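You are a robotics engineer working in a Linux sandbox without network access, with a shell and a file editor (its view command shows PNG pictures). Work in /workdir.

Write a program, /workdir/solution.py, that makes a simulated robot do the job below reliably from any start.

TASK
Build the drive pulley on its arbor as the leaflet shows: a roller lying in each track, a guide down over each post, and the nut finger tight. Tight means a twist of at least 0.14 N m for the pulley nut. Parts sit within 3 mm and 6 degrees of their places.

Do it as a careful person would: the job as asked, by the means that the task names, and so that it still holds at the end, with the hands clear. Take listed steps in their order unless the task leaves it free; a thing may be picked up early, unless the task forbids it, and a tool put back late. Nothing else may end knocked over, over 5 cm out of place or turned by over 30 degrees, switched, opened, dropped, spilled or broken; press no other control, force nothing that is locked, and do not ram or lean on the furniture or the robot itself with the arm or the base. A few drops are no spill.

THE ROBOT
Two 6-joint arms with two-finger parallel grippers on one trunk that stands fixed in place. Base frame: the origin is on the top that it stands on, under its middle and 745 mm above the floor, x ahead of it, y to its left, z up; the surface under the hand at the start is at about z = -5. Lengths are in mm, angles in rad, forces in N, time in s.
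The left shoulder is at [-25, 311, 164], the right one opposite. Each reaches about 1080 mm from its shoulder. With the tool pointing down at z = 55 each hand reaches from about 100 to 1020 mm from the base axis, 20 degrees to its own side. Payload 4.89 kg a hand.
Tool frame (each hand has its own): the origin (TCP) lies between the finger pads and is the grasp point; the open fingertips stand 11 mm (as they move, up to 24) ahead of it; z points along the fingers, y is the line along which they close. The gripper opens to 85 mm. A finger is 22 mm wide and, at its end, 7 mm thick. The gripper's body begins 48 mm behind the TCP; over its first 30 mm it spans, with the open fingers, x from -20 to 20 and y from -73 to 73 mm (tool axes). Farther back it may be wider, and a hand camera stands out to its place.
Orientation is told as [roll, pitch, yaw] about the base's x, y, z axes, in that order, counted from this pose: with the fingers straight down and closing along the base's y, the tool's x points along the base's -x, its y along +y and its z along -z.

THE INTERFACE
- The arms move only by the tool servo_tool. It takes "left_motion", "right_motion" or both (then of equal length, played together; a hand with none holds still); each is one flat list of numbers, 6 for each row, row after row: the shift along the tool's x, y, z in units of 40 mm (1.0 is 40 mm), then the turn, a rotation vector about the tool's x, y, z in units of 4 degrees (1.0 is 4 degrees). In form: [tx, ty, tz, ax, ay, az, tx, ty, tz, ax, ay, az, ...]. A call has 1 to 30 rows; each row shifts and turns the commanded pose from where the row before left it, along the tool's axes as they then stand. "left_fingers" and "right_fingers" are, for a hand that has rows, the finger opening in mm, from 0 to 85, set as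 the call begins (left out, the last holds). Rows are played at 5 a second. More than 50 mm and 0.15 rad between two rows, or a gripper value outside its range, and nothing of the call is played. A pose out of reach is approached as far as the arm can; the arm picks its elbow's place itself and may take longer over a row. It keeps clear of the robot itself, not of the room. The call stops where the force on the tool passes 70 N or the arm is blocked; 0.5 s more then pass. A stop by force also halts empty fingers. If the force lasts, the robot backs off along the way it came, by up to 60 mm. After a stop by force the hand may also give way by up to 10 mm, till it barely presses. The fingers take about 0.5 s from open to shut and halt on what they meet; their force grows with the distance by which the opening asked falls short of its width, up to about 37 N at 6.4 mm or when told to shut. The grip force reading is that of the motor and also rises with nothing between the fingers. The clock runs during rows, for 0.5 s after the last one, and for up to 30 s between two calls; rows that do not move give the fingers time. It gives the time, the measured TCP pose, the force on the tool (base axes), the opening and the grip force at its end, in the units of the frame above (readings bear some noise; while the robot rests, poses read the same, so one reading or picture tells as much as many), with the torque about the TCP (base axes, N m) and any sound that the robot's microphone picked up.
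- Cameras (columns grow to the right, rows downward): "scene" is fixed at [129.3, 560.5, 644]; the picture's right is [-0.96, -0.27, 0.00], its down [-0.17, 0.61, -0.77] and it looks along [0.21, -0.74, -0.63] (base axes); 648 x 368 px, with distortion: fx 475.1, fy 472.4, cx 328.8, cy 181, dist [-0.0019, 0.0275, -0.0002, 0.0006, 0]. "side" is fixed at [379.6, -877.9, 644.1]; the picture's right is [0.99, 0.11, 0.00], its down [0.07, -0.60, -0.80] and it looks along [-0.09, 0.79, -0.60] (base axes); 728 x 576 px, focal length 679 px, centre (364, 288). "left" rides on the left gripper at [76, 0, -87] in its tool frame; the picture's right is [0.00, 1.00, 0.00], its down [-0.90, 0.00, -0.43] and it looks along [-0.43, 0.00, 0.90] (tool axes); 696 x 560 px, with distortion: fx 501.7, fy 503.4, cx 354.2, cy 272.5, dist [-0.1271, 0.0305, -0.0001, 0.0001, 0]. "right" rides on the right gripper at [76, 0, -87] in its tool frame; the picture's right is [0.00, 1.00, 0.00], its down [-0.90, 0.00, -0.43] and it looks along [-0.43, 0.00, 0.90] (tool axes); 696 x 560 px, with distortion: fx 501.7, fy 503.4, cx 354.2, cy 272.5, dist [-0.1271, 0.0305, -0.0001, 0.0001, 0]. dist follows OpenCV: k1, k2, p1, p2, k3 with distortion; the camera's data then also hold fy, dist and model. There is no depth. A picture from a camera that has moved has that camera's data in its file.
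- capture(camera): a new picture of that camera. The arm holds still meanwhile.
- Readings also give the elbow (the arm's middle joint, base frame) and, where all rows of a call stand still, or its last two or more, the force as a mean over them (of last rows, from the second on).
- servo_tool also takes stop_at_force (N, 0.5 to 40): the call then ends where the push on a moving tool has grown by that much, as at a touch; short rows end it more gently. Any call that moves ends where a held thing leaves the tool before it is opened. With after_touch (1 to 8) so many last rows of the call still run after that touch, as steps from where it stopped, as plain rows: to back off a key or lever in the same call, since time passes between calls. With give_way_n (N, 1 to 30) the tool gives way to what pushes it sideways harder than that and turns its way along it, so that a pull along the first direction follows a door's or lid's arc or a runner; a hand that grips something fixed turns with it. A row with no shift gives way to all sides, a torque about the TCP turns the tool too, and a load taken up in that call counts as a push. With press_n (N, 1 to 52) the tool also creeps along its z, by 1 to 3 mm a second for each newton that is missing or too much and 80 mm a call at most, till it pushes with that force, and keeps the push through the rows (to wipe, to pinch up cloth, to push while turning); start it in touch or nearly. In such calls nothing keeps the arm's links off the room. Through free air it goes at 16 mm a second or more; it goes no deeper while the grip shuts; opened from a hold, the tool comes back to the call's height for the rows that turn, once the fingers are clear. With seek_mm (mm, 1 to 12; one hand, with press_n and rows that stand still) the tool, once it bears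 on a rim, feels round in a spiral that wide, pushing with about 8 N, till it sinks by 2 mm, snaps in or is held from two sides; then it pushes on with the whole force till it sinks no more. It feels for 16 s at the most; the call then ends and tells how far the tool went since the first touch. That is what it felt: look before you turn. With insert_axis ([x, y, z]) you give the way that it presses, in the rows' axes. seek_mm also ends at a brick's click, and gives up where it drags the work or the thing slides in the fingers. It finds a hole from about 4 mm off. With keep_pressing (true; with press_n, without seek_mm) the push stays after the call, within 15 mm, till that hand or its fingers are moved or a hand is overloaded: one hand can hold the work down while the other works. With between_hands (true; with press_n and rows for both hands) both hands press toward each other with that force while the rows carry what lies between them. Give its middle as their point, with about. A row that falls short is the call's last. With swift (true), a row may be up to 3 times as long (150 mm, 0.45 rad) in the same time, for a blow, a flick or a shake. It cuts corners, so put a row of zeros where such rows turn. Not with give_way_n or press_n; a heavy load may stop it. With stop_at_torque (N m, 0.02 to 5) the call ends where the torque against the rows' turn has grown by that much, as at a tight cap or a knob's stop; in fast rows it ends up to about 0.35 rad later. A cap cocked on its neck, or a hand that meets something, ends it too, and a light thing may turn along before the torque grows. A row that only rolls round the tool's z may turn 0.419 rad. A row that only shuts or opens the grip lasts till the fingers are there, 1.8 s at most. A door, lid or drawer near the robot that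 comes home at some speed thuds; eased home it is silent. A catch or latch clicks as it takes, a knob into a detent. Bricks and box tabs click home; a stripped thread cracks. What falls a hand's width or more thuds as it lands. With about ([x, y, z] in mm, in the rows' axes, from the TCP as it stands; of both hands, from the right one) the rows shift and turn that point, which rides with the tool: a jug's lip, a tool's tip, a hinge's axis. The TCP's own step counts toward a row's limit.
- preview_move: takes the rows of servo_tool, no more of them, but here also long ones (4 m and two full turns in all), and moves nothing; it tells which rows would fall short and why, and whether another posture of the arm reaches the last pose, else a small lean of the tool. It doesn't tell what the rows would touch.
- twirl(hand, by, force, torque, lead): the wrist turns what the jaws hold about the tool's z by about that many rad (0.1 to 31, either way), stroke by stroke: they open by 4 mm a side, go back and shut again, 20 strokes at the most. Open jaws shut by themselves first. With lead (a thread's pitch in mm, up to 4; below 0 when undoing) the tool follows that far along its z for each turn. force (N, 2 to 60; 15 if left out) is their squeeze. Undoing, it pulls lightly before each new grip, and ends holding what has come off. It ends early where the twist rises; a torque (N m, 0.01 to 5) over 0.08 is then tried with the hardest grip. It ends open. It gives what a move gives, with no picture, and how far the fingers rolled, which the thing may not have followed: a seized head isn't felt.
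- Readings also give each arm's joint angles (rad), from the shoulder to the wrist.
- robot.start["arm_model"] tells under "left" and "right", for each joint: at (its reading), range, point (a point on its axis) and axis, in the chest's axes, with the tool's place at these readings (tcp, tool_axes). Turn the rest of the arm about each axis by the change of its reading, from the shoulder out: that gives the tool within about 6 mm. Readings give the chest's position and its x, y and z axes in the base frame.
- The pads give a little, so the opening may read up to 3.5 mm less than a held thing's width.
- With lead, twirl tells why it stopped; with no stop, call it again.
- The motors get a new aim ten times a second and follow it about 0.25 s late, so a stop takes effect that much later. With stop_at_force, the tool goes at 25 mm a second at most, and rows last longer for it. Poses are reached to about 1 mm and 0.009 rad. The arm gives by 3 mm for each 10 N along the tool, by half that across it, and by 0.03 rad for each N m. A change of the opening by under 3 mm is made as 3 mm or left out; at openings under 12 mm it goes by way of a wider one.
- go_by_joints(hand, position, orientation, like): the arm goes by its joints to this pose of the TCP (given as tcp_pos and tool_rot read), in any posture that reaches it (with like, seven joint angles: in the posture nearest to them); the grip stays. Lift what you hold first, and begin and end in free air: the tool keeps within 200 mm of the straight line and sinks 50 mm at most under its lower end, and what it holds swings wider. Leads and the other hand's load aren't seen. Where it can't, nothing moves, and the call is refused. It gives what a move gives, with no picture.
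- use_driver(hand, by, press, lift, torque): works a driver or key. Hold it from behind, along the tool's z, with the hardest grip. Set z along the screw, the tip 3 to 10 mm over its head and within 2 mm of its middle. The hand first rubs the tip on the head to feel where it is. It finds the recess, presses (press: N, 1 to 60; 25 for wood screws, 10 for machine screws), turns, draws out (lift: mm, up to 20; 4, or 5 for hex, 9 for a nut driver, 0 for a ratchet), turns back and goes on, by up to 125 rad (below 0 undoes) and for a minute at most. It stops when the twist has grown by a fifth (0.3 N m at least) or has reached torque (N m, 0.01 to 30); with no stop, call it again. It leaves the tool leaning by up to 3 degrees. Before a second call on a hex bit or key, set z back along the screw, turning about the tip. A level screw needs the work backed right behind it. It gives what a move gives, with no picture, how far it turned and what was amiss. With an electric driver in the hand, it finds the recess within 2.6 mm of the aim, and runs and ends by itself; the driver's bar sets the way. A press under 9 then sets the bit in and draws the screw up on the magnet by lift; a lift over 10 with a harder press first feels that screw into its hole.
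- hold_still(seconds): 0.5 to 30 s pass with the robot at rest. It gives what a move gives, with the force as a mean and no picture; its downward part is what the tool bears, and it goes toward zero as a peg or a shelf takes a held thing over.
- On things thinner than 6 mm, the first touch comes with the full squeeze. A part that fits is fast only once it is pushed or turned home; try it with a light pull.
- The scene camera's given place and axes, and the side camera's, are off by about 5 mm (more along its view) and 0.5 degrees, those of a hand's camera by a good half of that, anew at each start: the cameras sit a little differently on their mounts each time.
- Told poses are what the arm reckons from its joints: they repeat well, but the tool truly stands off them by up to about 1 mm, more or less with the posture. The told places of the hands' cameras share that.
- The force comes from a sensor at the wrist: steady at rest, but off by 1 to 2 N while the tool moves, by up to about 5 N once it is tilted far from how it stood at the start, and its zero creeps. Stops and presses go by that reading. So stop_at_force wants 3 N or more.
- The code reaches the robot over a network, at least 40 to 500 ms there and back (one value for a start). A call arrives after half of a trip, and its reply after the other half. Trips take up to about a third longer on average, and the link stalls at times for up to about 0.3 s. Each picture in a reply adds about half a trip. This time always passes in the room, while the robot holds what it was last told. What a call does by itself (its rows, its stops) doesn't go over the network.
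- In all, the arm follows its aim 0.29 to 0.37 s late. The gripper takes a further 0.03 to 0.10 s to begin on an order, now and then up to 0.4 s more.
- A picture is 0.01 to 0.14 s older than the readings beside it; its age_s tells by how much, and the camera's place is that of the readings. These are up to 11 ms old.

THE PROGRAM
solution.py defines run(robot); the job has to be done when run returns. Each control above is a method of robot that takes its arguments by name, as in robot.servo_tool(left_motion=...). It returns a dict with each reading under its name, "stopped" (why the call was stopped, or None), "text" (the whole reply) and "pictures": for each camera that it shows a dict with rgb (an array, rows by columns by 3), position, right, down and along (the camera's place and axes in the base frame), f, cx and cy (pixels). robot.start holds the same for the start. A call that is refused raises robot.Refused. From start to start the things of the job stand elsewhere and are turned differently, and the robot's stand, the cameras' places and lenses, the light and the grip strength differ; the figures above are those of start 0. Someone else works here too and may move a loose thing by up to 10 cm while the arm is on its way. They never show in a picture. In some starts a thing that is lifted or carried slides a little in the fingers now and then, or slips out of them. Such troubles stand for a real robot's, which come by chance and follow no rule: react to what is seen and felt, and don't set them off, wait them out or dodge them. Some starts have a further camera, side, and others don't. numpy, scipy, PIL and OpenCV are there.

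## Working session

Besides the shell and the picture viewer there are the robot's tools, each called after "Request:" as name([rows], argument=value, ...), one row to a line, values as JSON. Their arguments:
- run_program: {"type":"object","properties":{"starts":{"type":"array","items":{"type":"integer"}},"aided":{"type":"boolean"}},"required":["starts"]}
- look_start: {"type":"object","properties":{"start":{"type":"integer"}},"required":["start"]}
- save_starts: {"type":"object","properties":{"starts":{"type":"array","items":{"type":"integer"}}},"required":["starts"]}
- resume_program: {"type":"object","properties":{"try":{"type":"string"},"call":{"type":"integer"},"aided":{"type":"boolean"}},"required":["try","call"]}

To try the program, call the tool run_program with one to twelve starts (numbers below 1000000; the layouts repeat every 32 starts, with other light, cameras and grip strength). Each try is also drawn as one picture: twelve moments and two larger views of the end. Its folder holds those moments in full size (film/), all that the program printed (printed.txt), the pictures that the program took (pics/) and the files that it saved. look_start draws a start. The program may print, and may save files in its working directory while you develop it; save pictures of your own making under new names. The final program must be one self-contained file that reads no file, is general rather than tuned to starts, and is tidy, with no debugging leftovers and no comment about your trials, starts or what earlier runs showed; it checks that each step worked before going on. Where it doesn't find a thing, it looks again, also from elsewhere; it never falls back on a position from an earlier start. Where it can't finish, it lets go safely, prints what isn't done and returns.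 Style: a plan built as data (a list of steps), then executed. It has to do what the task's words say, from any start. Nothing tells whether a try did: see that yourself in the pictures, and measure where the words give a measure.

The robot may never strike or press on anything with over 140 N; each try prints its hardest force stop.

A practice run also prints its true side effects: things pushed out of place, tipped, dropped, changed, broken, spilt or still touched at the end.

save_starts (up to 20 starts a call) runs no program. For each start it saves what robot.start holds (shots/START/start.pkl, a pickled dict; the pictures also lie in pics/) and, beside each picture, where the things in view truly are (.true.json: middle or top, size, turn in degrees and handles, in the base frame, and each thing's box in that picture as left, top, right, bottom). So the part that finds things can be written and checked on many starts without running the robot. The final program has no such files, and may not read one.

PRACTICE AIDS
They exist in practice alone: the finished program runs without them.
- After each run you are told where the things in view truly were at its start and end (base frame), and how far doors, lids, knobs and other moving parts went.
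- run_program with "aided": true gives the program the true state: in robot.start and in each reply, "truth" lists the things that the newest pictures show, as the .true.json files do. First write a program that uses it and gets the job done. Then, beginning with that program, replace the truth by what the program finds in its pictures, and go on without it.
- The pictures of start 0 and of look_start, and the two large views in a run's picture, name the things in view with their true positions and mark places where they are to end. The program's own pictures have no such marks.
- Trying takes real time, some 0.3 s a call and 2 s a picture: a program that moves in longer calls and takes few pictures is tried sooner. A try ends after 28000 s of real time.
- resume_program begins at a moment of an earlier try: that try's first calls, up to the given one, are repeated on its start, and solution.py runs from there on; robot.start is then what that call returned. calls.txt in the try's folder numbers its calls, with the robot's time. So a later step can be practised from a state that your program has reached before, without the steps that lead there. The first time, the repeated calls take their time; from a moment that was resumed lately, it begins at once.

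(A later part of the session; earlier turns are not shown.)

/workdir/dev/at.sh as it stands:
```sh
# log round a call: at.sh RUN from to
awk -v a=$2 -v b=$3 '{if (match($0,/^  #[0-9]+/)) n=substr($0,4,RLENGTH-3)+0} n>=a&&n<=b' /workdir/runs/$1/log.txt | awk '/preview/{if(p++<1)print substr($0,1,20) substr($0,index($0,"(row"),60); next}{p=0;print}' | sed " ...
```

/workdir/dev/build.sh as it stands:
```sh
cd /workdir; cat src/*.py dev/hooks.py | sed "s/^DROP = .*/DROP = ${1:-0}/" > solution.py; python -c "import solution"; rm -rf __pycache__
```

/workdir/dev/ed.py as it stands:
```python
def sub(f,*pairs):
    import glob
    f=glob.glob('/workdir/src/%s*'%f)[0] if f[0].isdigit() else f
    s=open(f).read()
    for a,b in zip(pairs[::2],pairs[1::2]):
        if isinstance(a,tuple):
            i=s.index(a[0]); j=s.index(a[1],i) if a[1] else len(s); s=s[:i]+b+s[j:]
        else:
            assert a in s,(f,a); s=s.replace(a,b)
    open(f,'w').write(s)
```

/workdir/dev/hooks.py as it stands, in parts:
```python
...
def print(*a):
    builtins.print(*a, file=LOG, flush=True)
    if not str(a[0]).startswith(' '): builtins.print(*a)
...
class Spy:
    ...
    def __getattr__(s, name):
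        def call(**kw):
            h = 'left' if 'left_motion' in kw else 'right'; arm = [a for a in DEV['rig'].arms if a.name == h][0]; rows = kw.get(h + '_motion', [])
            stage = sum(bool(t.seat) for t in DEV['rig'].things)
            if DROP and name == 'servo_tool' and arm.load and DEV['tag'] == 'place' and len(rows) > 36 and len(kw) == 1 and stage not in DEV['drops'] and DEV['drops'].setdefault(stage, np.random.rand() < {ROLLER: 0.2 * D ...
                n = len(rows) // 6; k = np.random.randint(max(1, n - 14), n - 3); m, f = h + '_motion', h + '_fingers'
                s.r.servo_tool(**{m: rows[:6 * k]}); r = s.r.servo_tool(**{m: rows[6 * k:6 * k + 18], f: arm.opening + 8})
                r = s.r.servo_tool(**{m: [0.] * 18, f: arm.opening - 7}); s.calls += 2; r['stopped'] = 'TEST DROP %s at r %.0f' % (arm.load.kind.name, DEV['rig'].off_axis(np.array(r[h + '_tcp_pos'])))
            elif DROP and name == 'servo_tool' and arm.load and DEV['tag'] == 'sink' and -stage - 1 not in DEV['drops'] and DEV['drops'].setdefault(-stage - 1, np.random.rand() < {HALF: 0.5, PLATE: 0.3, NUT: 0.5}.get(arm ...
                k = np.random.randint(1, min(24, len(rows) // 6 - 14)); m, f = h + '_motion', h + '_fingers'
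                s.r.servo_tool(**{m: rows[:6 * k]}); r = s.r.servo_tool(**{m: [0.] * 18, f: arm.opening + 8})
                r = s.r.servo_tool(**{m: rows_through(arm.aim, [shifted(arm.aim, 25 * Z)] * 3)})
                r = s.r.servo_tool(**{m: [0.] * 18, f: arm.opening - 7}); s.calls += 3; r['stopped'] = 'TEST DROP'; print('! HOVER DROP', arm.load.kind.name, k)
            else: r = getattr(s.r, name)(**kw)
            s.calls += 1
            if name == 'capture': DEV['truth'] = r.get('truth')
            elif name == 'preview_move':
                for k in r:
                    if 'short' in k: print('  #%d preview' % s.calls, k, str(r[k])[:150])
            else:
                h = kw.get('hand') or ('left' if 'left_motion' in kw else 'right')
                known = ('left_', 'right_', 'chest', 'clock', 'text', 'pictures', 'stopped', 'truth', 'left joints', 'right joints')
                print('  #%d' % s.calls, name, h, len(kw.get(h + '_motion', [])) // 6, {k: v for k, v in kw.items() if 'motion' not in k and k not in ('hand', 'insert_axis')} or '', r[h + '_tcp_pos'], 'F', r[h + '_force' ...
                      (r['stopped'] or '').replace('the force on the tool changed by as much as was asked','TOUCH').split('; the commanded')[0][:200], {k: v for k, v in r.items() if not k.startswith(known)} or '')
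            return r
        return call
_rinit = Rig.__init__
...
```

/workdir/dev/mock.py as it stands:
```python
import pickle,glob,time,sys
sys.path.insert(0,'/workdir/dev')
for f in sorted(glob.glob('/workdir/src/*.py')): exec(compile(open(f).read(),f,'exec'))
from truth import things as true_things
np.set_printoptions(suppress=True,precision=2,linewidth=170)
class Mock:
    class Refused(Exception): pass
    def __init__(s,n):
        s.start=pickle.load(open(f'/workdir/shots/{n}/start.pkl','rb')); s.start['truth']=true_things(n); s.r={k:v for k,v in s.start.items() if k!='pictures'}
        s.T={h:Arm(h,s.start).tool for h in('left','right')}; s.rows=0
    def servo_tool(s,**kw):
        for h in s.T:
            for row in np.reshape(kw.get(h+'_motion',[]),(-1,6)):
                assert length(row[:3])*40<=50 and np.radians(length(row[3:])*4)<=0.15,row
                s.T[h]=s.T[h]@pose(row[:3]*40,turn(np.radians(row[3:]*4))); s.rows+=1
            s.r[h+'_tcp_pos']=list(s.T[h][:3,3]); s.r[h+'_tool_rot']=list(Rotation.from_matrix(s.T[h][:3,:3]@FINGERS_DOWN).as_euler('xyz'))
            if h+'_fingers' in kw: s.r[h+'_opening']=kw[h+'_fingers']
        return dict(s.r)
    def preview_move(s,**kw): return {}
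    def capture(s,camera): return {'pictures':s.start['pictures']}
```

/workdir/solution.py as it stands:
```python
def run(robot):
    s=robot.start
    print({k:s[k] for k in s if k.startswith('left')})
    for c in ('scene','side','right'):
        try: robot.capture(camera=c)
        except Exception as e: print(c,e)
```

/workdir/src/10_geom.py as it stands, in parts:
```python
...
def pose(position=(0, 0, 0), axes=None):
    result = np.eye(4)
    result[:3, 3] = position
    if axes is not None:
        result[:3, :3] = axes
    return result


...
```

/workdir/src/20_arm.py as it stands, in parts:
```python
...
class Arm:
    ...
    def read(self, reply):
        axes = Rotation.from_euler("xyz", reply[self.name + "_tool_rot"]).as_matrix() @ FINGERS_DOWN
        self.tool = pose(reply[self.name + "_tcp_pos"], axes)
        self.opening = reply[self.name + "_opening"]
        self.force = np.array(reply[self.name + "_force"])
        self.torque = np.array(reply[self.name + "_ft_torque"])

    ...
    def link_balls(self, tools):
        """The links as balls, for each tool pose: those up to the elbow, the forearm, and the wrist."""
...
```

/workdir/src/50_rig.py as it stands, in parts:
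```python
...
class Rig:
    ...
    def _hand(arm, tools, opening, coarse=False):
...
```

View /tmp/a.png

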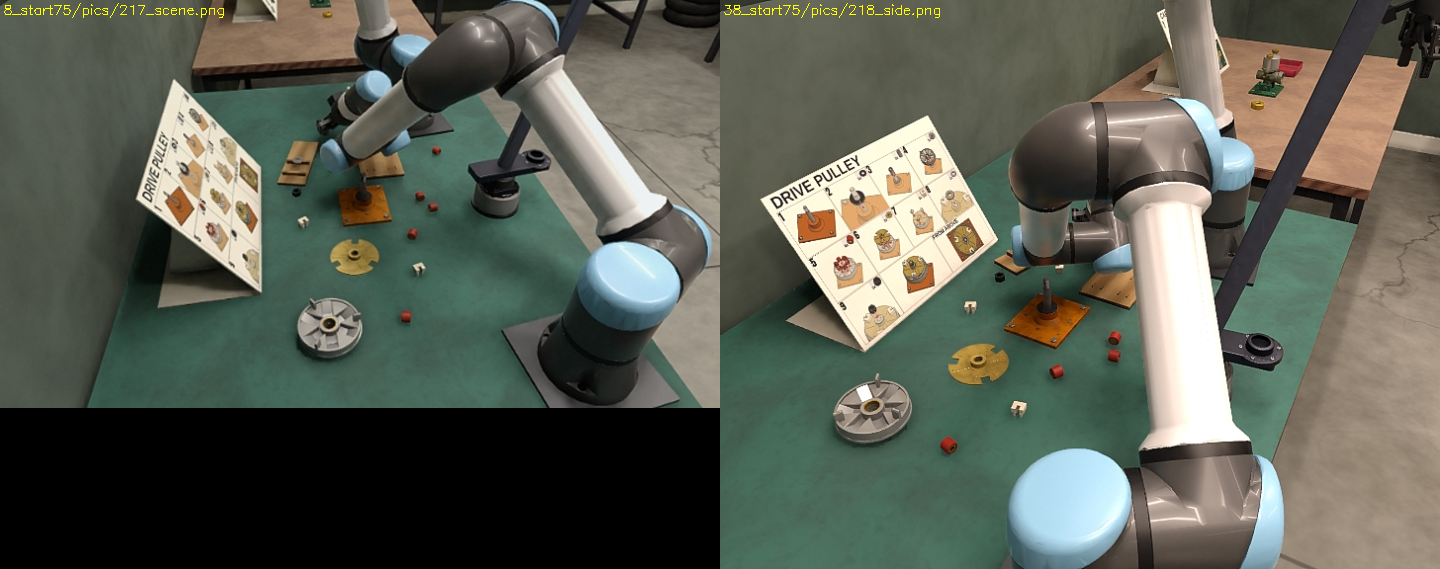

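```bash
cd /workdir/dev; cat > /tmp/p.py <<'E'
from ed import sub
sub('50','''BODY_MARGIN, ARM_MARGIN, ROOM_MARGIN, TRAVEL_MARGIN = 6.0, 18.0, 12.0, 14.0
''','''BODY_MARGIN, ARM_MARGIN, ROOM_MARGIN, TRAVEL_MARGIN = 6.0, 18.0, 12.0, 14.0
FOREARM_MARGIN, WRIST_MARGIN = 30.0, 18.0
''',
'''        """The gap between the hand, with its load, and the things on the table, for each pose."""
        hand = np.concatenate([self._hand(arm, tools, opening), arm.link_balls(tools)[2]], 1)
''','''        """The gap between the hand, with its load and forearm, and the things on the table, for each pose."""
        _, forearm, wrist = arm.link_balls(tools)
        hand = np.concatenate([self._hand(arm, tools, opening), forearm[:, 4:] + [0, 0, 0, FOREARM_MARGIN],
                               wrist + [0, 0, 0, WRIST_MARGIN]], 1)
''')
E
./py /tmp/p.py
python - <<'E'
s=open('/workdir/dev/hooks.py').read()
s=s.replace("'left joints', 'right joints')","'left joints', 'right joints', 'stops so far', 'hardest press')")
s=s.replace("""            return r
        return call""","""                if any('leant' in k for k in r): print('! #%d LEANT' % s.calls, [k for k in r if 'leant' in k])
            return r
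        return call""")
open('/workdir/dev/hooks.py','w').write(s)
E
sh at.sh 037_start83 333 346 170; sh at.sh 037_start84 381 394 170
```

```text
  #333 left 17 {'left': 34.0} [362.3, 24.4, 80.6] F [0.6, 0.1, 0.3] o 34.0  
  view 70 left reach_for
 > locate nylon guide [362.    24.47   5.18] up [-0.01  0.    1.  ] 0.80
 > reach_for nylon guide [362.02  24.44   5.15] moved [ 0.06 -0.02  0.08] [-0.7 -0.8 -0.1] foot 0.6 m 0.80 ('left', (0.4), 34, True)
  #336 left 3 {'left': 34.0} [362.2, 24.3, 60.9] F [0.2, -0.2, 0.2] o 34.0  
  #337 left 10 {'saf': 5.0} [361.9, 24.4, 30.8] F [-0.5, -0.5, 0.1] o 34.0  
  #338 left 3 {'left': 13.0} [361.9, 24.5, 30.8] F [-0.3, -0.2, -0.1] o 13.2  
  #339 left 3 {'left': 34.0} [361.9, 24.5, 30.8] F [-0.5, -0.5, -0.3] o 34.0  
  #340 left 6  [361.5, 24.8, 80.7] F [0.7, 0.9, -0.7] o 34.0  
! #340 v70 take: the fingers missed the nylon guide
 > found_in False
  #342 left 7 {'left': 85.0} [388.9, 8.4, 144.3] F [-0.2, -0.6, -0.3] o 85.3  
  view 71 left fetch
 > study guide[414 -16   5]0.90
  #345 left 15 {'left': 85.0} [429.6, -24.3, 145.9] F [-0.1, 0.2, -0.2] o 85.3  
  view 72 left fetch
 > study guide[414 -16   5]0.82
  #381 right 17 {'right': 34.0} [81.2, -125.8, 78.7] F [-1.5, -1.1, 0.2] o 33.9  
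  view 79 right reach_for
 > locate nylon guide [  82.18 -125.04    1.95] up [-0.01  0.    1.  ] 0.86
 > reach_for nylon guide [  82.2  -125.12    1.98] moved [ 0.46  0.01 -0.95] [-1.  -0.2 -0.1] foot -0.2 m 0.86 ('right', (2.8), 34, True)
  #384 right 3 {'right': 34.0} [82.1, -125.8, 57.6] F [-0.3, -0.5, 0.4] o 33.9  
  #385 right 10 {'saf': 5.0} [82.5, -125.4, 28.1] F [-0.4, -0.3, 0.1] o 33.9  
  #386 right 3 {'right': 13.0} [82.5, -125.4, 28.1] F [-0.2, -0.4, 0.1] o 13.2  
  #387 right 3 {'right': 34.0} [82.5, -125.4, 28.1] F [-0.3, -0.4, 0.0] o 33.9  
  #388 right 6  [82.6, -125.3, 77.8] F [0.3, -0.9, 0.1] o 33.9  
! #388 v79 take: the fingers missed the nylon guide
 > found_in False
  #390 right 7 {'right': 85.0} [82.5, -93.8, 141.0] F [-0.1, -0.5, 0.8] o 85.1  
  view 80 right fetch
 > study guide[  75 -214    1]0.78 nut[ 153 -217    1]0.78
  #393 right 6 {'right': 85.0} [164.2, -29.4, 141.8] F [0.5, -0.2, 1.3] o 85.1  
  view 81 right fetch
 > study guide[165 -61   3]0.85
```

```bash
cd /workdir/runs; for r in 03[3-7]_*; do echo -n "$r: "; grep "press_n': [35]" $r/log.txt | sed -E "s/.*press_n': ([0-9]+)\} \[[^]]*, ([-0-9.]+)\] F \[[^]]*, ([-0-9.]+)\] o ([0-9.]+) t [0-9.]+ (stopped in row [0-9]+ .[a-z]+ hand.: .{14})?.*/\1>z\2 F\3 o\4 \5/; s/stopped in row//; s/.(left|right) hand.//" | tr '\n' ';'; echo; done | cut -c5-130 | tail -42
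```

```text
start23: 
start47: 
start48: 38>z76.4 F36.5 o26.5 ;
start49: 38>z78.6 F36.1 o25.1 ;
start50: 38>z82.9 F38.5 o26.9 ;
start51: 
start53: 38>z77.9 F39.2 o25.2 ;
start54: 38>z74.5 F36.7 o26.5 ;
start56: 38>z78.0 F37.8 o25.5 ;
start58: 38>z77.7 F38.2 o26.2 ;
start59: 38>z80.4 F39.0 o26.4 ;
start61: 
start62: 38>z82.5 F37.4 o25.3 ;
start51: 38>z79.6 F36.6 o26.5 ;
start63: 38>z76.0 F37.9 o26.7 ;
start64: 38>z83.6 F39.5 o26.4 ;
start66: 38>z81.2 F37.8 o25.6 ;
start67: 
start68: 38>z79.5 F37.6 o26.4 ;
start69: 38>z73.3 F36.9 o26.4 ;
start70: 38>z77.2 F38.3 o25.2 ;
start71: 38>z80.6 F38.7 o27.3 ;
start72: 38>z74.5 F37.9 o25.6 ;
start73: 38>z74.4 F38.1 o26.5 ;
start74: 38>z80.0 F37.9 o25.4 ;
start67: 38>z76.6 F36.0 o26.8 ;
start75: 38>z76.1 F37.2 o26.2 ;
start76: 38>z79.0 F0.2 o23.0  12 : the force on t;
start77: 38>z81.9 F36.8 o26.7 ;
start78: 38>z79.5 F36.6 o26.4 ;
start79: 
start80: 38>z78.1 F38.8 o25.9 ;
start81: 38>z80.6 F36.8 o26.4 ;
start82: 38>z78.9 F38.3 o26.0 ;
start83: 38>z80.0 F38.1 o25.2 ;
start84: 38>z78.0 F38.7 o25.2 ;
start85: 38>z79.0 F36.9 o25.5 ;
```

```bash
cd /workdir; cat src/30_view.py src/40_fit.py src/45_find.py
```

```text
# ---------------------------------------------------------------- pictures

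def ramp(values, none, full):
    return np.clip((values - none) / (full - none), 0, 1)


def blurred(image, sigma):
    return cv2.GaussianBlur(image, (0, 0), sigma)


class View:
    """A picture of a hand camera."""

    def __init__(self, picture, arm, bodies):
        self.arm, self.tool, self.opening = arm, arm.tool, arm.opening
        self.rgb = np.asarray(picture["rgb"], np.uint8)
        self.size = np.array(self.rgb.shape[1::-1])
        axes = np.array([picture["right"], picture["down"], picture["along"]]).T
        self.told = pose(picture["position"], Rotation.from_matrix(axes).as_matrix())
        self.focal = np.array([picture["f"], picture.get("fy", picture["f"])])
        self.centre = np.array([picture["cx"], picture["cy"]])
        self.distortion = np.array(picture.get("dist", np.zeros(5)), float)
        self.smooth = blurred(self.rgb.astype(np.float32), 0.7)
        self.open = self._unhidden(bodies)
        self.white = self._white()
        self._fields = {}

    def camera(self, mount=None):
        mount = self.arm.mount if mount is None else mount
        return self.told @ pose(mount[:3], turn(mount[3:]))

    @property
    def eye(self):
        return self.camera()[:3, 3]

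    def project(self, points, mount=None):
        seen = local_points(self.camera(mount), points)
        flat = np.clip(seen[..., :2] / np.maximum(seen[..., 2:], 1), -4, 4)
        square = np.minimum(np.sum(flat ** 2, -1, keepdims=True), 2)
        k1, k2, p1, p2, k3 = self.distortion
        bent = (flat * (1 + square * (k1 + square * (k2 + square * k3)))
                + 2 * flat[..., :1] * flat[..., 1:] * [p1, p2] + (square + 2 * flat ** 2) * [p2, p1])
        return bent * self.focal + self.centre

    def on_level(self, pixels, height):
        """Where the rays through these pixels meet a level plane."""
        lens = np.array([[self.focal[0], 0, self.centre[0]], [0, self.focal[1], self.centre[1]], [0, 0, 1]])
        pixels = np.array(pixels, float)
        flat = cv2.undistortPoints(pixels.reshape(-1, 1, 2), lens, self.distortion).reshape(-1, 2)
        rays = np.c_[flat, np.ones(len(flat))] @ self.camera()[:3, :3].T
        points = self.eye + rays * (height - self.eye[2]) / np.minimum(rays[:, 2:], -0.05)
        return points.reshape(pixels.shape[:-1] + (3,))

    def at(self, image, pixels):
        index = np.clip(np.rint(pixels).astype(int), 0, self.size - 1)
        return image[index[..., 1], index[..., 0]]

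    def shows(self, points):
        return self.at(self.open, self.project(points))

    def scale(self, point):
        """Pixels for each millimetre at a point."""
        return self.focal[0] / length(point - self.eye)

    def relief(self, things):
        """For each pixel, how high the things reach that cover it."""
        relief = np.full(self.rgb.shape[:2], -np.inf, np.float32)
        pieces = [[carry_points(thing.frame, wall) for wall in slab.walls]
                  for thing in things for slab in thing.kind.slabs + thing.kind.filling]
        for walls in sorted(pieces, key=lambda walls: walls[0][..., 2].max()):
            top = float(walls[0][..., 2].max())
            walls = [np.rint(8 * self.project(wall)).astype(np.int32) for wall in walls]
            for face in (0, 1):
                cv2.fillPoly(relief, [wall[face] for wall in walls], top, shift=3)
            for low, high in walls:
                for panel in np.stack([low, high, np.roll(high, 1, 0), np.roll(low, 1, 0)], 1):
                    cv2.fillConvexPoly(relief, panel, top, shift=3)
        return relief

    def silhouette(self, things):
        return np.isfinite(self.relief(things))

    @cached_property
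    def colours(self):
        """How well each pixel goes with each colour."""
        logs = np.log(blurred(self.smooth, 0.8) / self.white + 4)
        warm, blue = logs[..., 0] - logs[..., 1], logs[..., 2] - logs[..., 1]
        light = logs[..., 1] - np.median(logs[self.open, 1])
        mat = ramp(warm, -0.11, -0.21)
        grey = (1 - mat) * ramp(blue, -0.24, -0.13) * ramp(warm, 0.26, 0.13)
        yellow = ramp(blue, -0.13, -0.22) * ramp(warm, 0.45, 0.33) * ramp(warm, -0.08, 0.02)
        orange = ramp(warm, 0.22, 0.33) * ramp(blue, -0.05, -0.18)
        return {"mat": mat, "grey": grey, "dark": grey * ramp(light, 0.5, -0.3), "light": grey * ramp(light, -0.9, -0.2),
                "white": grey * ramp(light, -0.5, 0.7), "red": ramp(warm + 0.65 * np.minimum(blue, 0), 0.27, 0.48),
                "yellow": yellow, "orange": np.minimum(orange + yellow, 1)}    # glare pales orange to yellow

    def edge_field(self, level):
        """Each pixel's edge as a doubled direction, of length 1 if it is clear, in the picture halved so often."""
        if level not in self._fields:
            tones = np.sqrt(self.smooth + 6)
            for _ in range(level):
                tones = cv2.pyrDown(tones)
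            across, down = cv2.Scharr(tones, -1, 1, 0), cv2.Scharr(tones, -1, 0, 1)
            energy, shown = np.sum(across ** 2 + down ** 2, -1), self.open[::2 ** level, ::2 ** level]
            doubled = np.stack([np.sum(across ** 2 - down ** 2, -1), np.sum(2 * across * down, -1)], -1)
            faint = 10 * float(np.percentile(energy[shown], 35)) + 12
            self._fields[level] = doubled * (shown / (energy + faint))[..., None]
        return self._fields[level]

    def edge_agreement(self, pixels, normals, level):
        """How well the picture's edges go with each point of some outlines, from -1 to 1."""
        across, down = np.float32(normals).T
        seen = cv2.remap(self.edge_field(level), np.float32(pixels / 2 ** level), None, cv2.INTER_LINEAR)
        return seen[..., 0] * (across ** 2 - down ** 2) + seen[..., 1] * (2 * across * down)

    def _fingers(self, boxes):
        """The pixels covered by boxes on both fingers: half width, from and to outwards, from and to the tip."""
        mask = np.zeros(self.rgb.shape[:2], np.uint8)
        for side, (half_width, inner, outer, back, front) in itertools.product((-1, 1), boxes):
            corners = grid([-half_width, half_width], side * (self.opening / 2 + np.array([inner, outer])),
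                           fingertip(self.opening) + np.array([back, front]))
            cv2.fillConvexPoly(mask, cv2.convexHull(self.project(carry_points(self.tool, corners)).astype(np.int32)), 1)
        return mask > 0

    def _white(self):
        """The camera's colour cast. The fingers show it, best when they face up and the mat doesn't tinge them."""
        white = self.smooth[self._fingers([(8, 2.5, 9.5, -30, -8)])].mean(0) * [1, 1, 1.04]
        if self.tool[2, 0] > 0.12:
            self.arm.whites.append(white / white.mean())
        return np.float32(np.median(self.arm.whites or [white / white.mean()], axis=0))

    def _unhidden(self, bodies):
        """The pixels that neither the fingers nor the rest of the robot cover."""
        slack = np.array([1, -1, 1, 0, 1]) * (1.2 if self.arm.mount.any() else 6)
        fingers = self._fingers(np.array([(11, 0, 7, -40, 0), (11, 0, 14, -40, -7), (20, 0, 45, -65, -38)]) + slack)
        mask = np.pad(np.uint8(~fingers)[4:-4, 4:-4], 4)
        seen = local_points(self.camera(), bodies[:, :3])
        for ball in bodies[seen[:, 2] > bodies[:, 3] + 10]:
            towards = unit(ball[:3] - self.eye)
            across = unit(np.cross(towards, self.told[:3, 0]))
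            rim = ball[:3] + circle(ball[3] * 1.08, 12) @ np.array([across, np.cross(towards, across)])
            cv2.fillConvexPoly(mask, self.project(rim).astype(np.int32), 0)
        return mask.astype(bool)


# ---------------------------------------------------------------- fitting shapes to pictures

def visible_edges(kind, eye, spacing):
    """Points and tangents on those edges of a kind that it doesn't hide itself, and that aren't seen end-on."""
    points, tangents = map(np.vstack, zip(*[part.edges(eye, spacing) for part in (*kind.slabs, *kind.wires)]))
    towards = unit(eye - points)
    rays = points[:, None] + towards[:, None] * np.geomspace(0.7, 1.5 * kind.radius, 20)[:, None]
    shown = (kind.distance(rays).min(1) > -0.2 - kind.radius / 400) & (abs(np.sum(towards * tangents, 1)) < 0.93)
    return points[shown], tangents[shown]


@cache
def rough_edges(kind, direction):
    return visible_edges(kind, 350 * unit(np.array(direction)), kind.radius / 18 + 1)


def outline(thing, view, relief=None):
    """Points and tangents, in the thing's frame, on its edges; with a relief, only those that nothing covers."""
    spacing = max(1.6 / view.scale(thing.place), thing.kind.radius / 28)
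    points, tangents = visible_edges(thing.kind, local_points(thing.frame, view.eye), spacing)
    if relief is None:
        return points, tangents
    placed = carry_points(thing.frame, points)
    shown = view.shows(placed) & (view.at(relief, view.project(placed)) < placed[:, 2] + 1.5)
    return points[shown], tangents[shown]


def drawn(frame, view, points, tangents):
    """An outline's pixels and their normals."""
    pixels, ahead = view.project(carry_points(frame, np.array([points, points + 0.2 * tangents])))
    return pixels, unit(ahead - pixels)[:, ::-1] * [1, -1]


def nearest_edges(view, pixels, normals, reach):
    """How far along each normal the likeliest edge lies, and how far it can be trusted."""
    steps = np.arange(-np.ceil(reach) - 1, reach + 1.6, 0.5)
    lines = pixels[:, None] + normals[:, None] * steps[:, None]
    profile = np.mean([cv2.remap(view.smooth, np.float32(lines + aside * normals[:, None, ::-1] * [1, -1]), None,
                                 cv2.INTER_CUBIC, borderMode=cv2.BORDER_REPLICATE) for aside in (-1, 0, 1)], axis=0)
    slope = length(profile[:, 2:] - profile[:, :-2]) / np.sqrt(profile.mean((1, 2)) + 10)[:, None]
    before, here, after, steps = slope[:, :-2], slope[:, 1:-1], slope[:, 2:], steps[2:-2]
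    merit = np.sqrt(here) * ((here > before) & (here >= after)) * np.exp(-(steps / reach) ** 2)
    best = np.arange(len(pixels)), merit.argmax(1)
    bend = np.minimum(before[best] - 2 * here[best] + after[best], -1e-6)
    offsets = steps[best[1]] + np.clip(0.25 * (before[best] - after[best]) / bend, -0.5, 0.5)
    return offsets, (merit[best] > 0) * np.clip(here[best] - 0.25, 0, 1)


def fit(thing, views, freedoms, reach=2.0, hiders=(), arm=None):
    """The thing, moved till its edges lie on those in the pictures.

    Each row of `freedoms` is a twist by which the thing may well be off, and edges are sought within `reach`
    millimetres. With `arm`, the mount of that arm's camera is fitted as well."""
    reliefs = [view.relief(hiders) for view in views]
    spreads = MOUNT_SPREAD if arm else np.zeros((0, 6))
    start = arm.mount if arm else None
    amounts = np.zeros(len(freedoms) + len(spreads))
    found = Thing(thing.kind, thing.frame)
    for count, share in enumerate((1, 1, 0.7, 0.5, 0.3, 0.2, 0, 0)):
        if count in (0, 3):
            outlines = [outline(found, view, relief) for view, relief in zip(views, reliefs)]
        matrix, wanted = np.eye(len(amounts)), -amounts
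        for view, (points, tangents) in zip(views, outlines):
            if len(points) < 8:
                continue
            pixels, normals = drawn(found.frame, view, points, tangents)
            span = max(1.6, share * reach * view.scale(found.place))
            offsets, trust = nearest_edges(view, pixels, normals, span)
            moved = [view.project(carry_points(nudged(found.frame, 0.01 * twist), points)) for twist in freedoms]
            moved += [view.project(carry_points(found.frame, points), arm.mount + 0.01 * spread)
                      if view.arm is arm else pixels for spread in spreads]
            slopes = np.sum((moved - pixels) * normals, -1) / 0.01
            weights = trust / (1 + (2.5 * offsets / span) ** 2) ** 2 / span ** 2
            matrix += slopes * weights @ slopes.T
            wanted += slopes * weights @ offsets
        amounts = amounts + np.linalg.solve(matrix, wanted)
        found.frame = nudged(thing.frame, amounts[:len(freedoms)] @ freedoms)
        if arm:
            arm.mount = start + amounts[len(freedoms):] @ spreads
    return found


MOUNT_SPREAD = np.diag([3, 3, 6, 0.01, 0.01, 0.01])
ANYHOW = np.diag([10, 10, 10, 0.3, 0.3, 0.3])
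ON_LEVEL, UPRIGHT = ANYHOW[[0, 1, 5]], ANYHOW[[0, 1, 2, 5]]
SLIGHTLY = ON_LEVEL * [0.4, 0.4, 0, 0, 0, 0.15]
ROUGHLY_LEVEL, MAYBE_LEANING = UPRIGHT * [1, 1, 0.15, 1, 1, 1], ANYHOW * [1, 1, 0.15, 0.1, 0.1, 1]


# ---------------------------------------------------------------- recognising things

LEAST_MATCH, FAIR_MATCH, GOOD_MATCH = 0.33, 0.45, 0.68
BOARDS, RINGS = (ARBOR, RING_BOARD, ROLLER_BOARD), (SPACER, WASHER)


def level_for(view, place, detail):
    """How often the picture is to be halved for a pixel to span about `detail` millimetres."""
    return max(0, round(np.log2(view.scale(place) * detail)))


@dataclass
class Evidence:
    """What a picture shows of a thing that is supposed to be there."""
    edges: float = 0.0           # how well its edges show on the whole
    all_round: float = 0.0       # the same, judged mostly by its worst sides
    standing_out: float = 0.0    # by its colour
    in_sight: float = 0.0


def evidence(thing, view, hiders):
    kind, relief = thing.kind, view.relief(hiders)
    points, tangents = outline(thing, view, relief)
    free, covered = view.open & (relief < thing.top), view.silhouette([thing])
    around = cv2.dilate(np.uint8(covered), None, iterations=int(2 + 3 * view.scale(thing.place))) > covered
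    if len(points) < 12 or not (covered & free).any() or not (around & free).any():
        return Evidence()
    pixels, normals = drawn(thing.frame, view, points, tangents)
    agreement = view.edge_agreement(pixels[None], normals, level_for(view, thing.place, 0.35 + kind.radius / 250))[0]
    sectors = heading((pixels - view.project(thing.place)).T) // (PI / 4)
    by_sector = np.sort([agreement[sectors == sector].mean() for sector in np.unique(sectors)])
    colour = view.colours[kind.colour]
    return Evidence(agreement.mean(), np.average(by_sector, weights=[3, 4, 3, 2, 1, 1, 1, 1, 1][:len(by_sector)]),
                    colour[covered & free].mean() - 0.7 * colour[around & free].mean(),
                    min(len(points) / len(outline(thing, view)[0]), len(by_sector) / 8))


def match(thing, view, hiders):
    """How surely a picture shows a thing that was not known to be there, from 0 to 1."""
    seen = evidence(thing, view, hiders)
    doubt = ramp(seen.in_sight, 0.2, 0.8) if thing.kind.radius > 50 else ramp(seen.in_sight, 0.4, 0.9)
    return float(seen.all_round * ramp(seen.standing_out, -0.1, 0.6) * doubt)


def resting_frames(kind, place, step):
    """The ways in which a thing can rest on a level at a place, `step` millimetres apart at its rim."""
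    frames = []
    for topple in (0 * Z, *kind.topples):
        folds = kind.folds if not topple.any() else 1 + (topple is ON_SIDE and kind.folds != 1)
        count = int(np.ceil(2 * PI * kind.radius / folds / step)) if folds else 1
        lift = -(kind.hull @ turn(topple)[2]).min()
        frames += [pose(place + Z * lift, turn(Z * 2 * PI * k / count / max(folds, 1)) @ turn(topple))
                   for k in range(count)]
    return frames


def search(kind, frames, span, view, hiders):
    """The best match of a kind in a picture, within `span` millimetres of one of the frames, or None."""
    place = frames[0][:3, 3]
    level = level_for(view, place, 0.45 + kind.radius / 45)
    step = 1.3 * 2 ** level / view.scale(place)
    steps = np.arange(-span, span + step, step)
    shifts = grid(steps, steps, [0])
    guesses = []
    for frame in frames:
        points, tangents = rough_edges(kind, tuple(np.rint(12 * unit(local_points(frame, view.eye)))))
        pixels, normals = drawn(frame, view, points, tangents)
        slopes = view.project(carry_points(frame, points) + np.array([[X], [Y]])) - pixels
        agreement = view.edge_agreement(pixels + np.tensordot(shifts[:, :2], slopes, 1), normals, level).mean(1)
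        guesses.append(Thing(kind, shifted(frame, shifts[agreement.argmax()]), agreement.max()))
    guesses.sort(key=lambda guess: -guess.score)
    tried, found = [], []
    near = [thing for thing in hiders if thing.kind is not LEAFLET
            and length(thing.place - place) < thing.kind.radius + kind.radius + span + 10]
    for guess in guesses:
        if len(tried) == 4 or guess.score < max(0.3, 0.78 * guesses[0].score):
            break
        if any(np.linalg.norm((guess.frame - frame)[:3, :3]) * kind.radius < 5 * step for frame in tried):
            continue
        tried.append(guess.frame)
        thing = fit(guess, [view], MAYBE_LEANING if kind.topples else ROUGHLY_LEVEL, 2 * step, near)
        thing.score = match(thing, view, near)
        found.append(thing)
    return max(found, key=lambda thing: thing.score, default=None)


def spots(view, colour, size, height, allowed):
    """The places on a level where the picture shows a patch of a colour, of about that radius."""
    radius = size * view.scale(view.on_level(view.centre, height))
    shrink = max(1, int(radius / 4))
    patches = np.float32(view.colours[colour] * allowed)
    gaps = ndimage.label(patches < 0.5)[0]
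    patches[(np.bincount(gaps.flat) < PI * radius ** 2)[gaps] & (gaps > 0)] = 0.6    # a bore counts as part of its ring
    patches = cv2.resize(patches, None, None, 1 / shrink, 1 / shrink, cv2.INTER_AREA)
    patches, radius = blurred(patches, 0.5 * radius / shrink), radius / shrink
    around = np.sort([ndimage.shift(patches, way, order=0) for way in circle(2 * radius, 12)], axis=0)
    standing_out = patches - around[5:9].mean(0)
    peaks = (standing_out == ndimage.maximum_filter(standing_out, int(1.8 * radius))) & (standing_out > 0.25)
    rows, columns = np.nonzero(peaks)
    order = np.argsort(-standing_out[peaks])[:16]
    pixels = (np.c_[columns, rows][order] + 0.5) * shrink - 0.5
    return view.on_level(pixels, height) if len(pixels) else []


def recognise(kinds, view, level, hiders, within=True):
    """The things of these kinds that a picture shows on a level or on a board there, the surest first."""
    allowed = view.open & within & (view.relief(hiders) < level + 13)
    found = []
    for kind in kinds:
        size = 0.9 * np.sqrt(np.prod(np.sort(np.ptp(kind.hull, axis=0))[1:])) / 2
        for spot in spots(view, kind.colour, size, level + 13, allowed):
            sight = np.linspace(spot, view.eye, 40)
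            if any(thing.distance(sight).min() < 5 for thing in hiders if thing.kind is LEAFLET):
                continue
            to_boards = {thing.kind: thing.distance(spot - 9 * Z) for thing in hiders if thing.kind in BOARDS}
            to_board, on_rail = min(to_boards.values(), default=np.inf), kind in RINGS and to_boards.get(RING_BOARD, 0) < 0
            supports = [(0, to_board > -3.5), (BOARD, to_board < 15 and not on_rail), (RAIL_TOP - 3, on_rail)]
            for height in itertools.compress(*zip(*supports)):
                place = view.on_level(view.project(spot), level + max(13, height + 8))
                frames = resting_frames(kind, np.r_[place[:2], level + height], 2.6 + kind.radius / 25)
                found.append(search(kind, frames, 3 + 0.6 * kind.radius, view, hiders))
    kept, taken = [], ~(view.open & within)
    for thing in sorted(filter(None, found), key=lambda thing: -thing.score * thing.kind.radius ** 0.4):
        covered = view.silhouette([thing]) & view.open
        if thing.score > LEAST_MATCH and taken[covered].mean() < 0.3:
            kept.append(thing)
            taken |= covered
    return kept


def locate(thing, views, hiders, table):
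    """A thing as several pictures show it together; the first alone left its height and its tilt in doubt."""
    ray, fits = views[0].eye - thing.place, []
    doubts = [(rise, (0, 0)) for rise in (0, 7, -7, 14, -14, 21)] + [(0, tilt) for tilt in circle(0.5, 8)]
    for rise, tilt in doubts:
        found = Thing(thing.kind, nudged(thing.frame, np.r_[0, 0, 0, tilt, 0]))
        found.frame = shifted(found.frame, ray * (rise + thing.foot - found.foot) / ray[2])
        for freedoms, reach in (UPRIGHT, 4), (ANYHOW, 2 + thing.kind.radius / 20), (ANYHOW, 1):
            found = fit(found, views, freedoms, reach, hiders)
        if not thing.kind.folds:    # a round thing's turn about its own axis means nothing
            found.frame = found.frame @ spun(-turn_of(thing.frame[:3, :3].T @ found.frame[:3, :3])[2])
        seen = evidence(found, views[-1], hiders)
        found.score = (seen.edges + seen.all_round) / 2 * ramp(seen.in_sight, 0.2, 0.5) * ramp(found.foot - table, -7, -3)
        fits.append(found)
        if found.score > GOOD_MATCH:
            break
    return max(fits, key=lambda found: found.score)


def likeliest_spin(things, span, view, hiders, load):
    """The motion by which some things have turned together about the first, as their spoke-like edges show."""
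    pivot, relief, edges = things[0].place, view.relief(hiders), []
    for thing in things:
        points, tangents = outline(thing, view, relief)
        edges.append((carry_points(thing.frame, points) - pivot, tangents @ thing.frame[:3, :3].T))
    points, tangents = map(np.vstack, zip(*edges))
    spokes = abs(np.sum(unit(points * [1, 1, 0]) * tangents, 1)) > 0.5
    free, level = ~view.silhouette(load), level_for(view, pivot, 0.8)

    def merit(angle):
        pixels, normals = drawn(pose(pivot) @ spun(angle), view, points[spokes], tangents[spokes])
        agreement = view.edge_agreement(pixels[None], normals, level) * view.at(free, pixels)
        return (agreement.sum() + 8) * (1 - 0.3 * abs(angle) ** 0.5)

    return pose(pivot) @ spun(max(np.linspace(-span, span, 105), key=merit) if spokes.any() else 0) @ pose(-pivot)


def find_leaflet(views, arbor):
    """The leaflet, which stands somewhere behind the arbor, by its border against the mat, or None."""
    foot, slope = np.linspace([-97, -200, 0], [-97, 200, 0], 16), np.linspace([-92, 0, 9], [-10, 0, 152], 8)
    border = np.vstack([foot, slope + 210 * Y, slope - 210 * Y])
    outward = 11 * np.repeat([-X, -X, Y, -Y], 8, axis=0)
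    frames = np.array([arbor.frame @ pose(place, axes) for axes in map(turn, np.arange(-0.6, 0.61, 0.04)[:, None] * Z)
                       for place in grid(np.arange(200, 440, 12), np.arange(-264, 270, 12), [0])])
    scores = np.zeros(len(frames))
    for view, (point, way) in itertools.product(views, zip(border, outward)):
        pixels = view.project(np.array([frames[:, :3] @ np.r_[point + side * way, 1] for side in (1, -1)]))
        outside, inside = view.at(view.colours["mat"], pixels)
        scores += (outside - inside) * view.at(view.open, pixels).all(0)
    if scores.max() < 12:
        return None
    mean = frames[scores > 0.93 * scores.max()].mean(0)
    return fit(Thing(LEAFLET, pose(mean[:3, 3]) @ spun(heading(mean[:3, 0]))), views, ON_LEVEL, 10)
```

```bash
cd /workdir/dev; sh build.sh; (./py mc.py 0 12 > /tmp/mc1.txt 2>&1 &) ; ./py mc.py 12 24 > /tmp/mc2.txt 2>&1; sleep 30; cut -c1-150 /tmp/mc1.txt /tmp/mc2.txt
```

```text
0 69 61 ok ['nolook 1 cal 1'] views 91 max cost 11 89s
12 of 12
13 71 70 ok ['edge'] views 91 max cost 11 71s
20 71 45 ok ['edge'] views 91 max cost 11 71s
12 of 12
```

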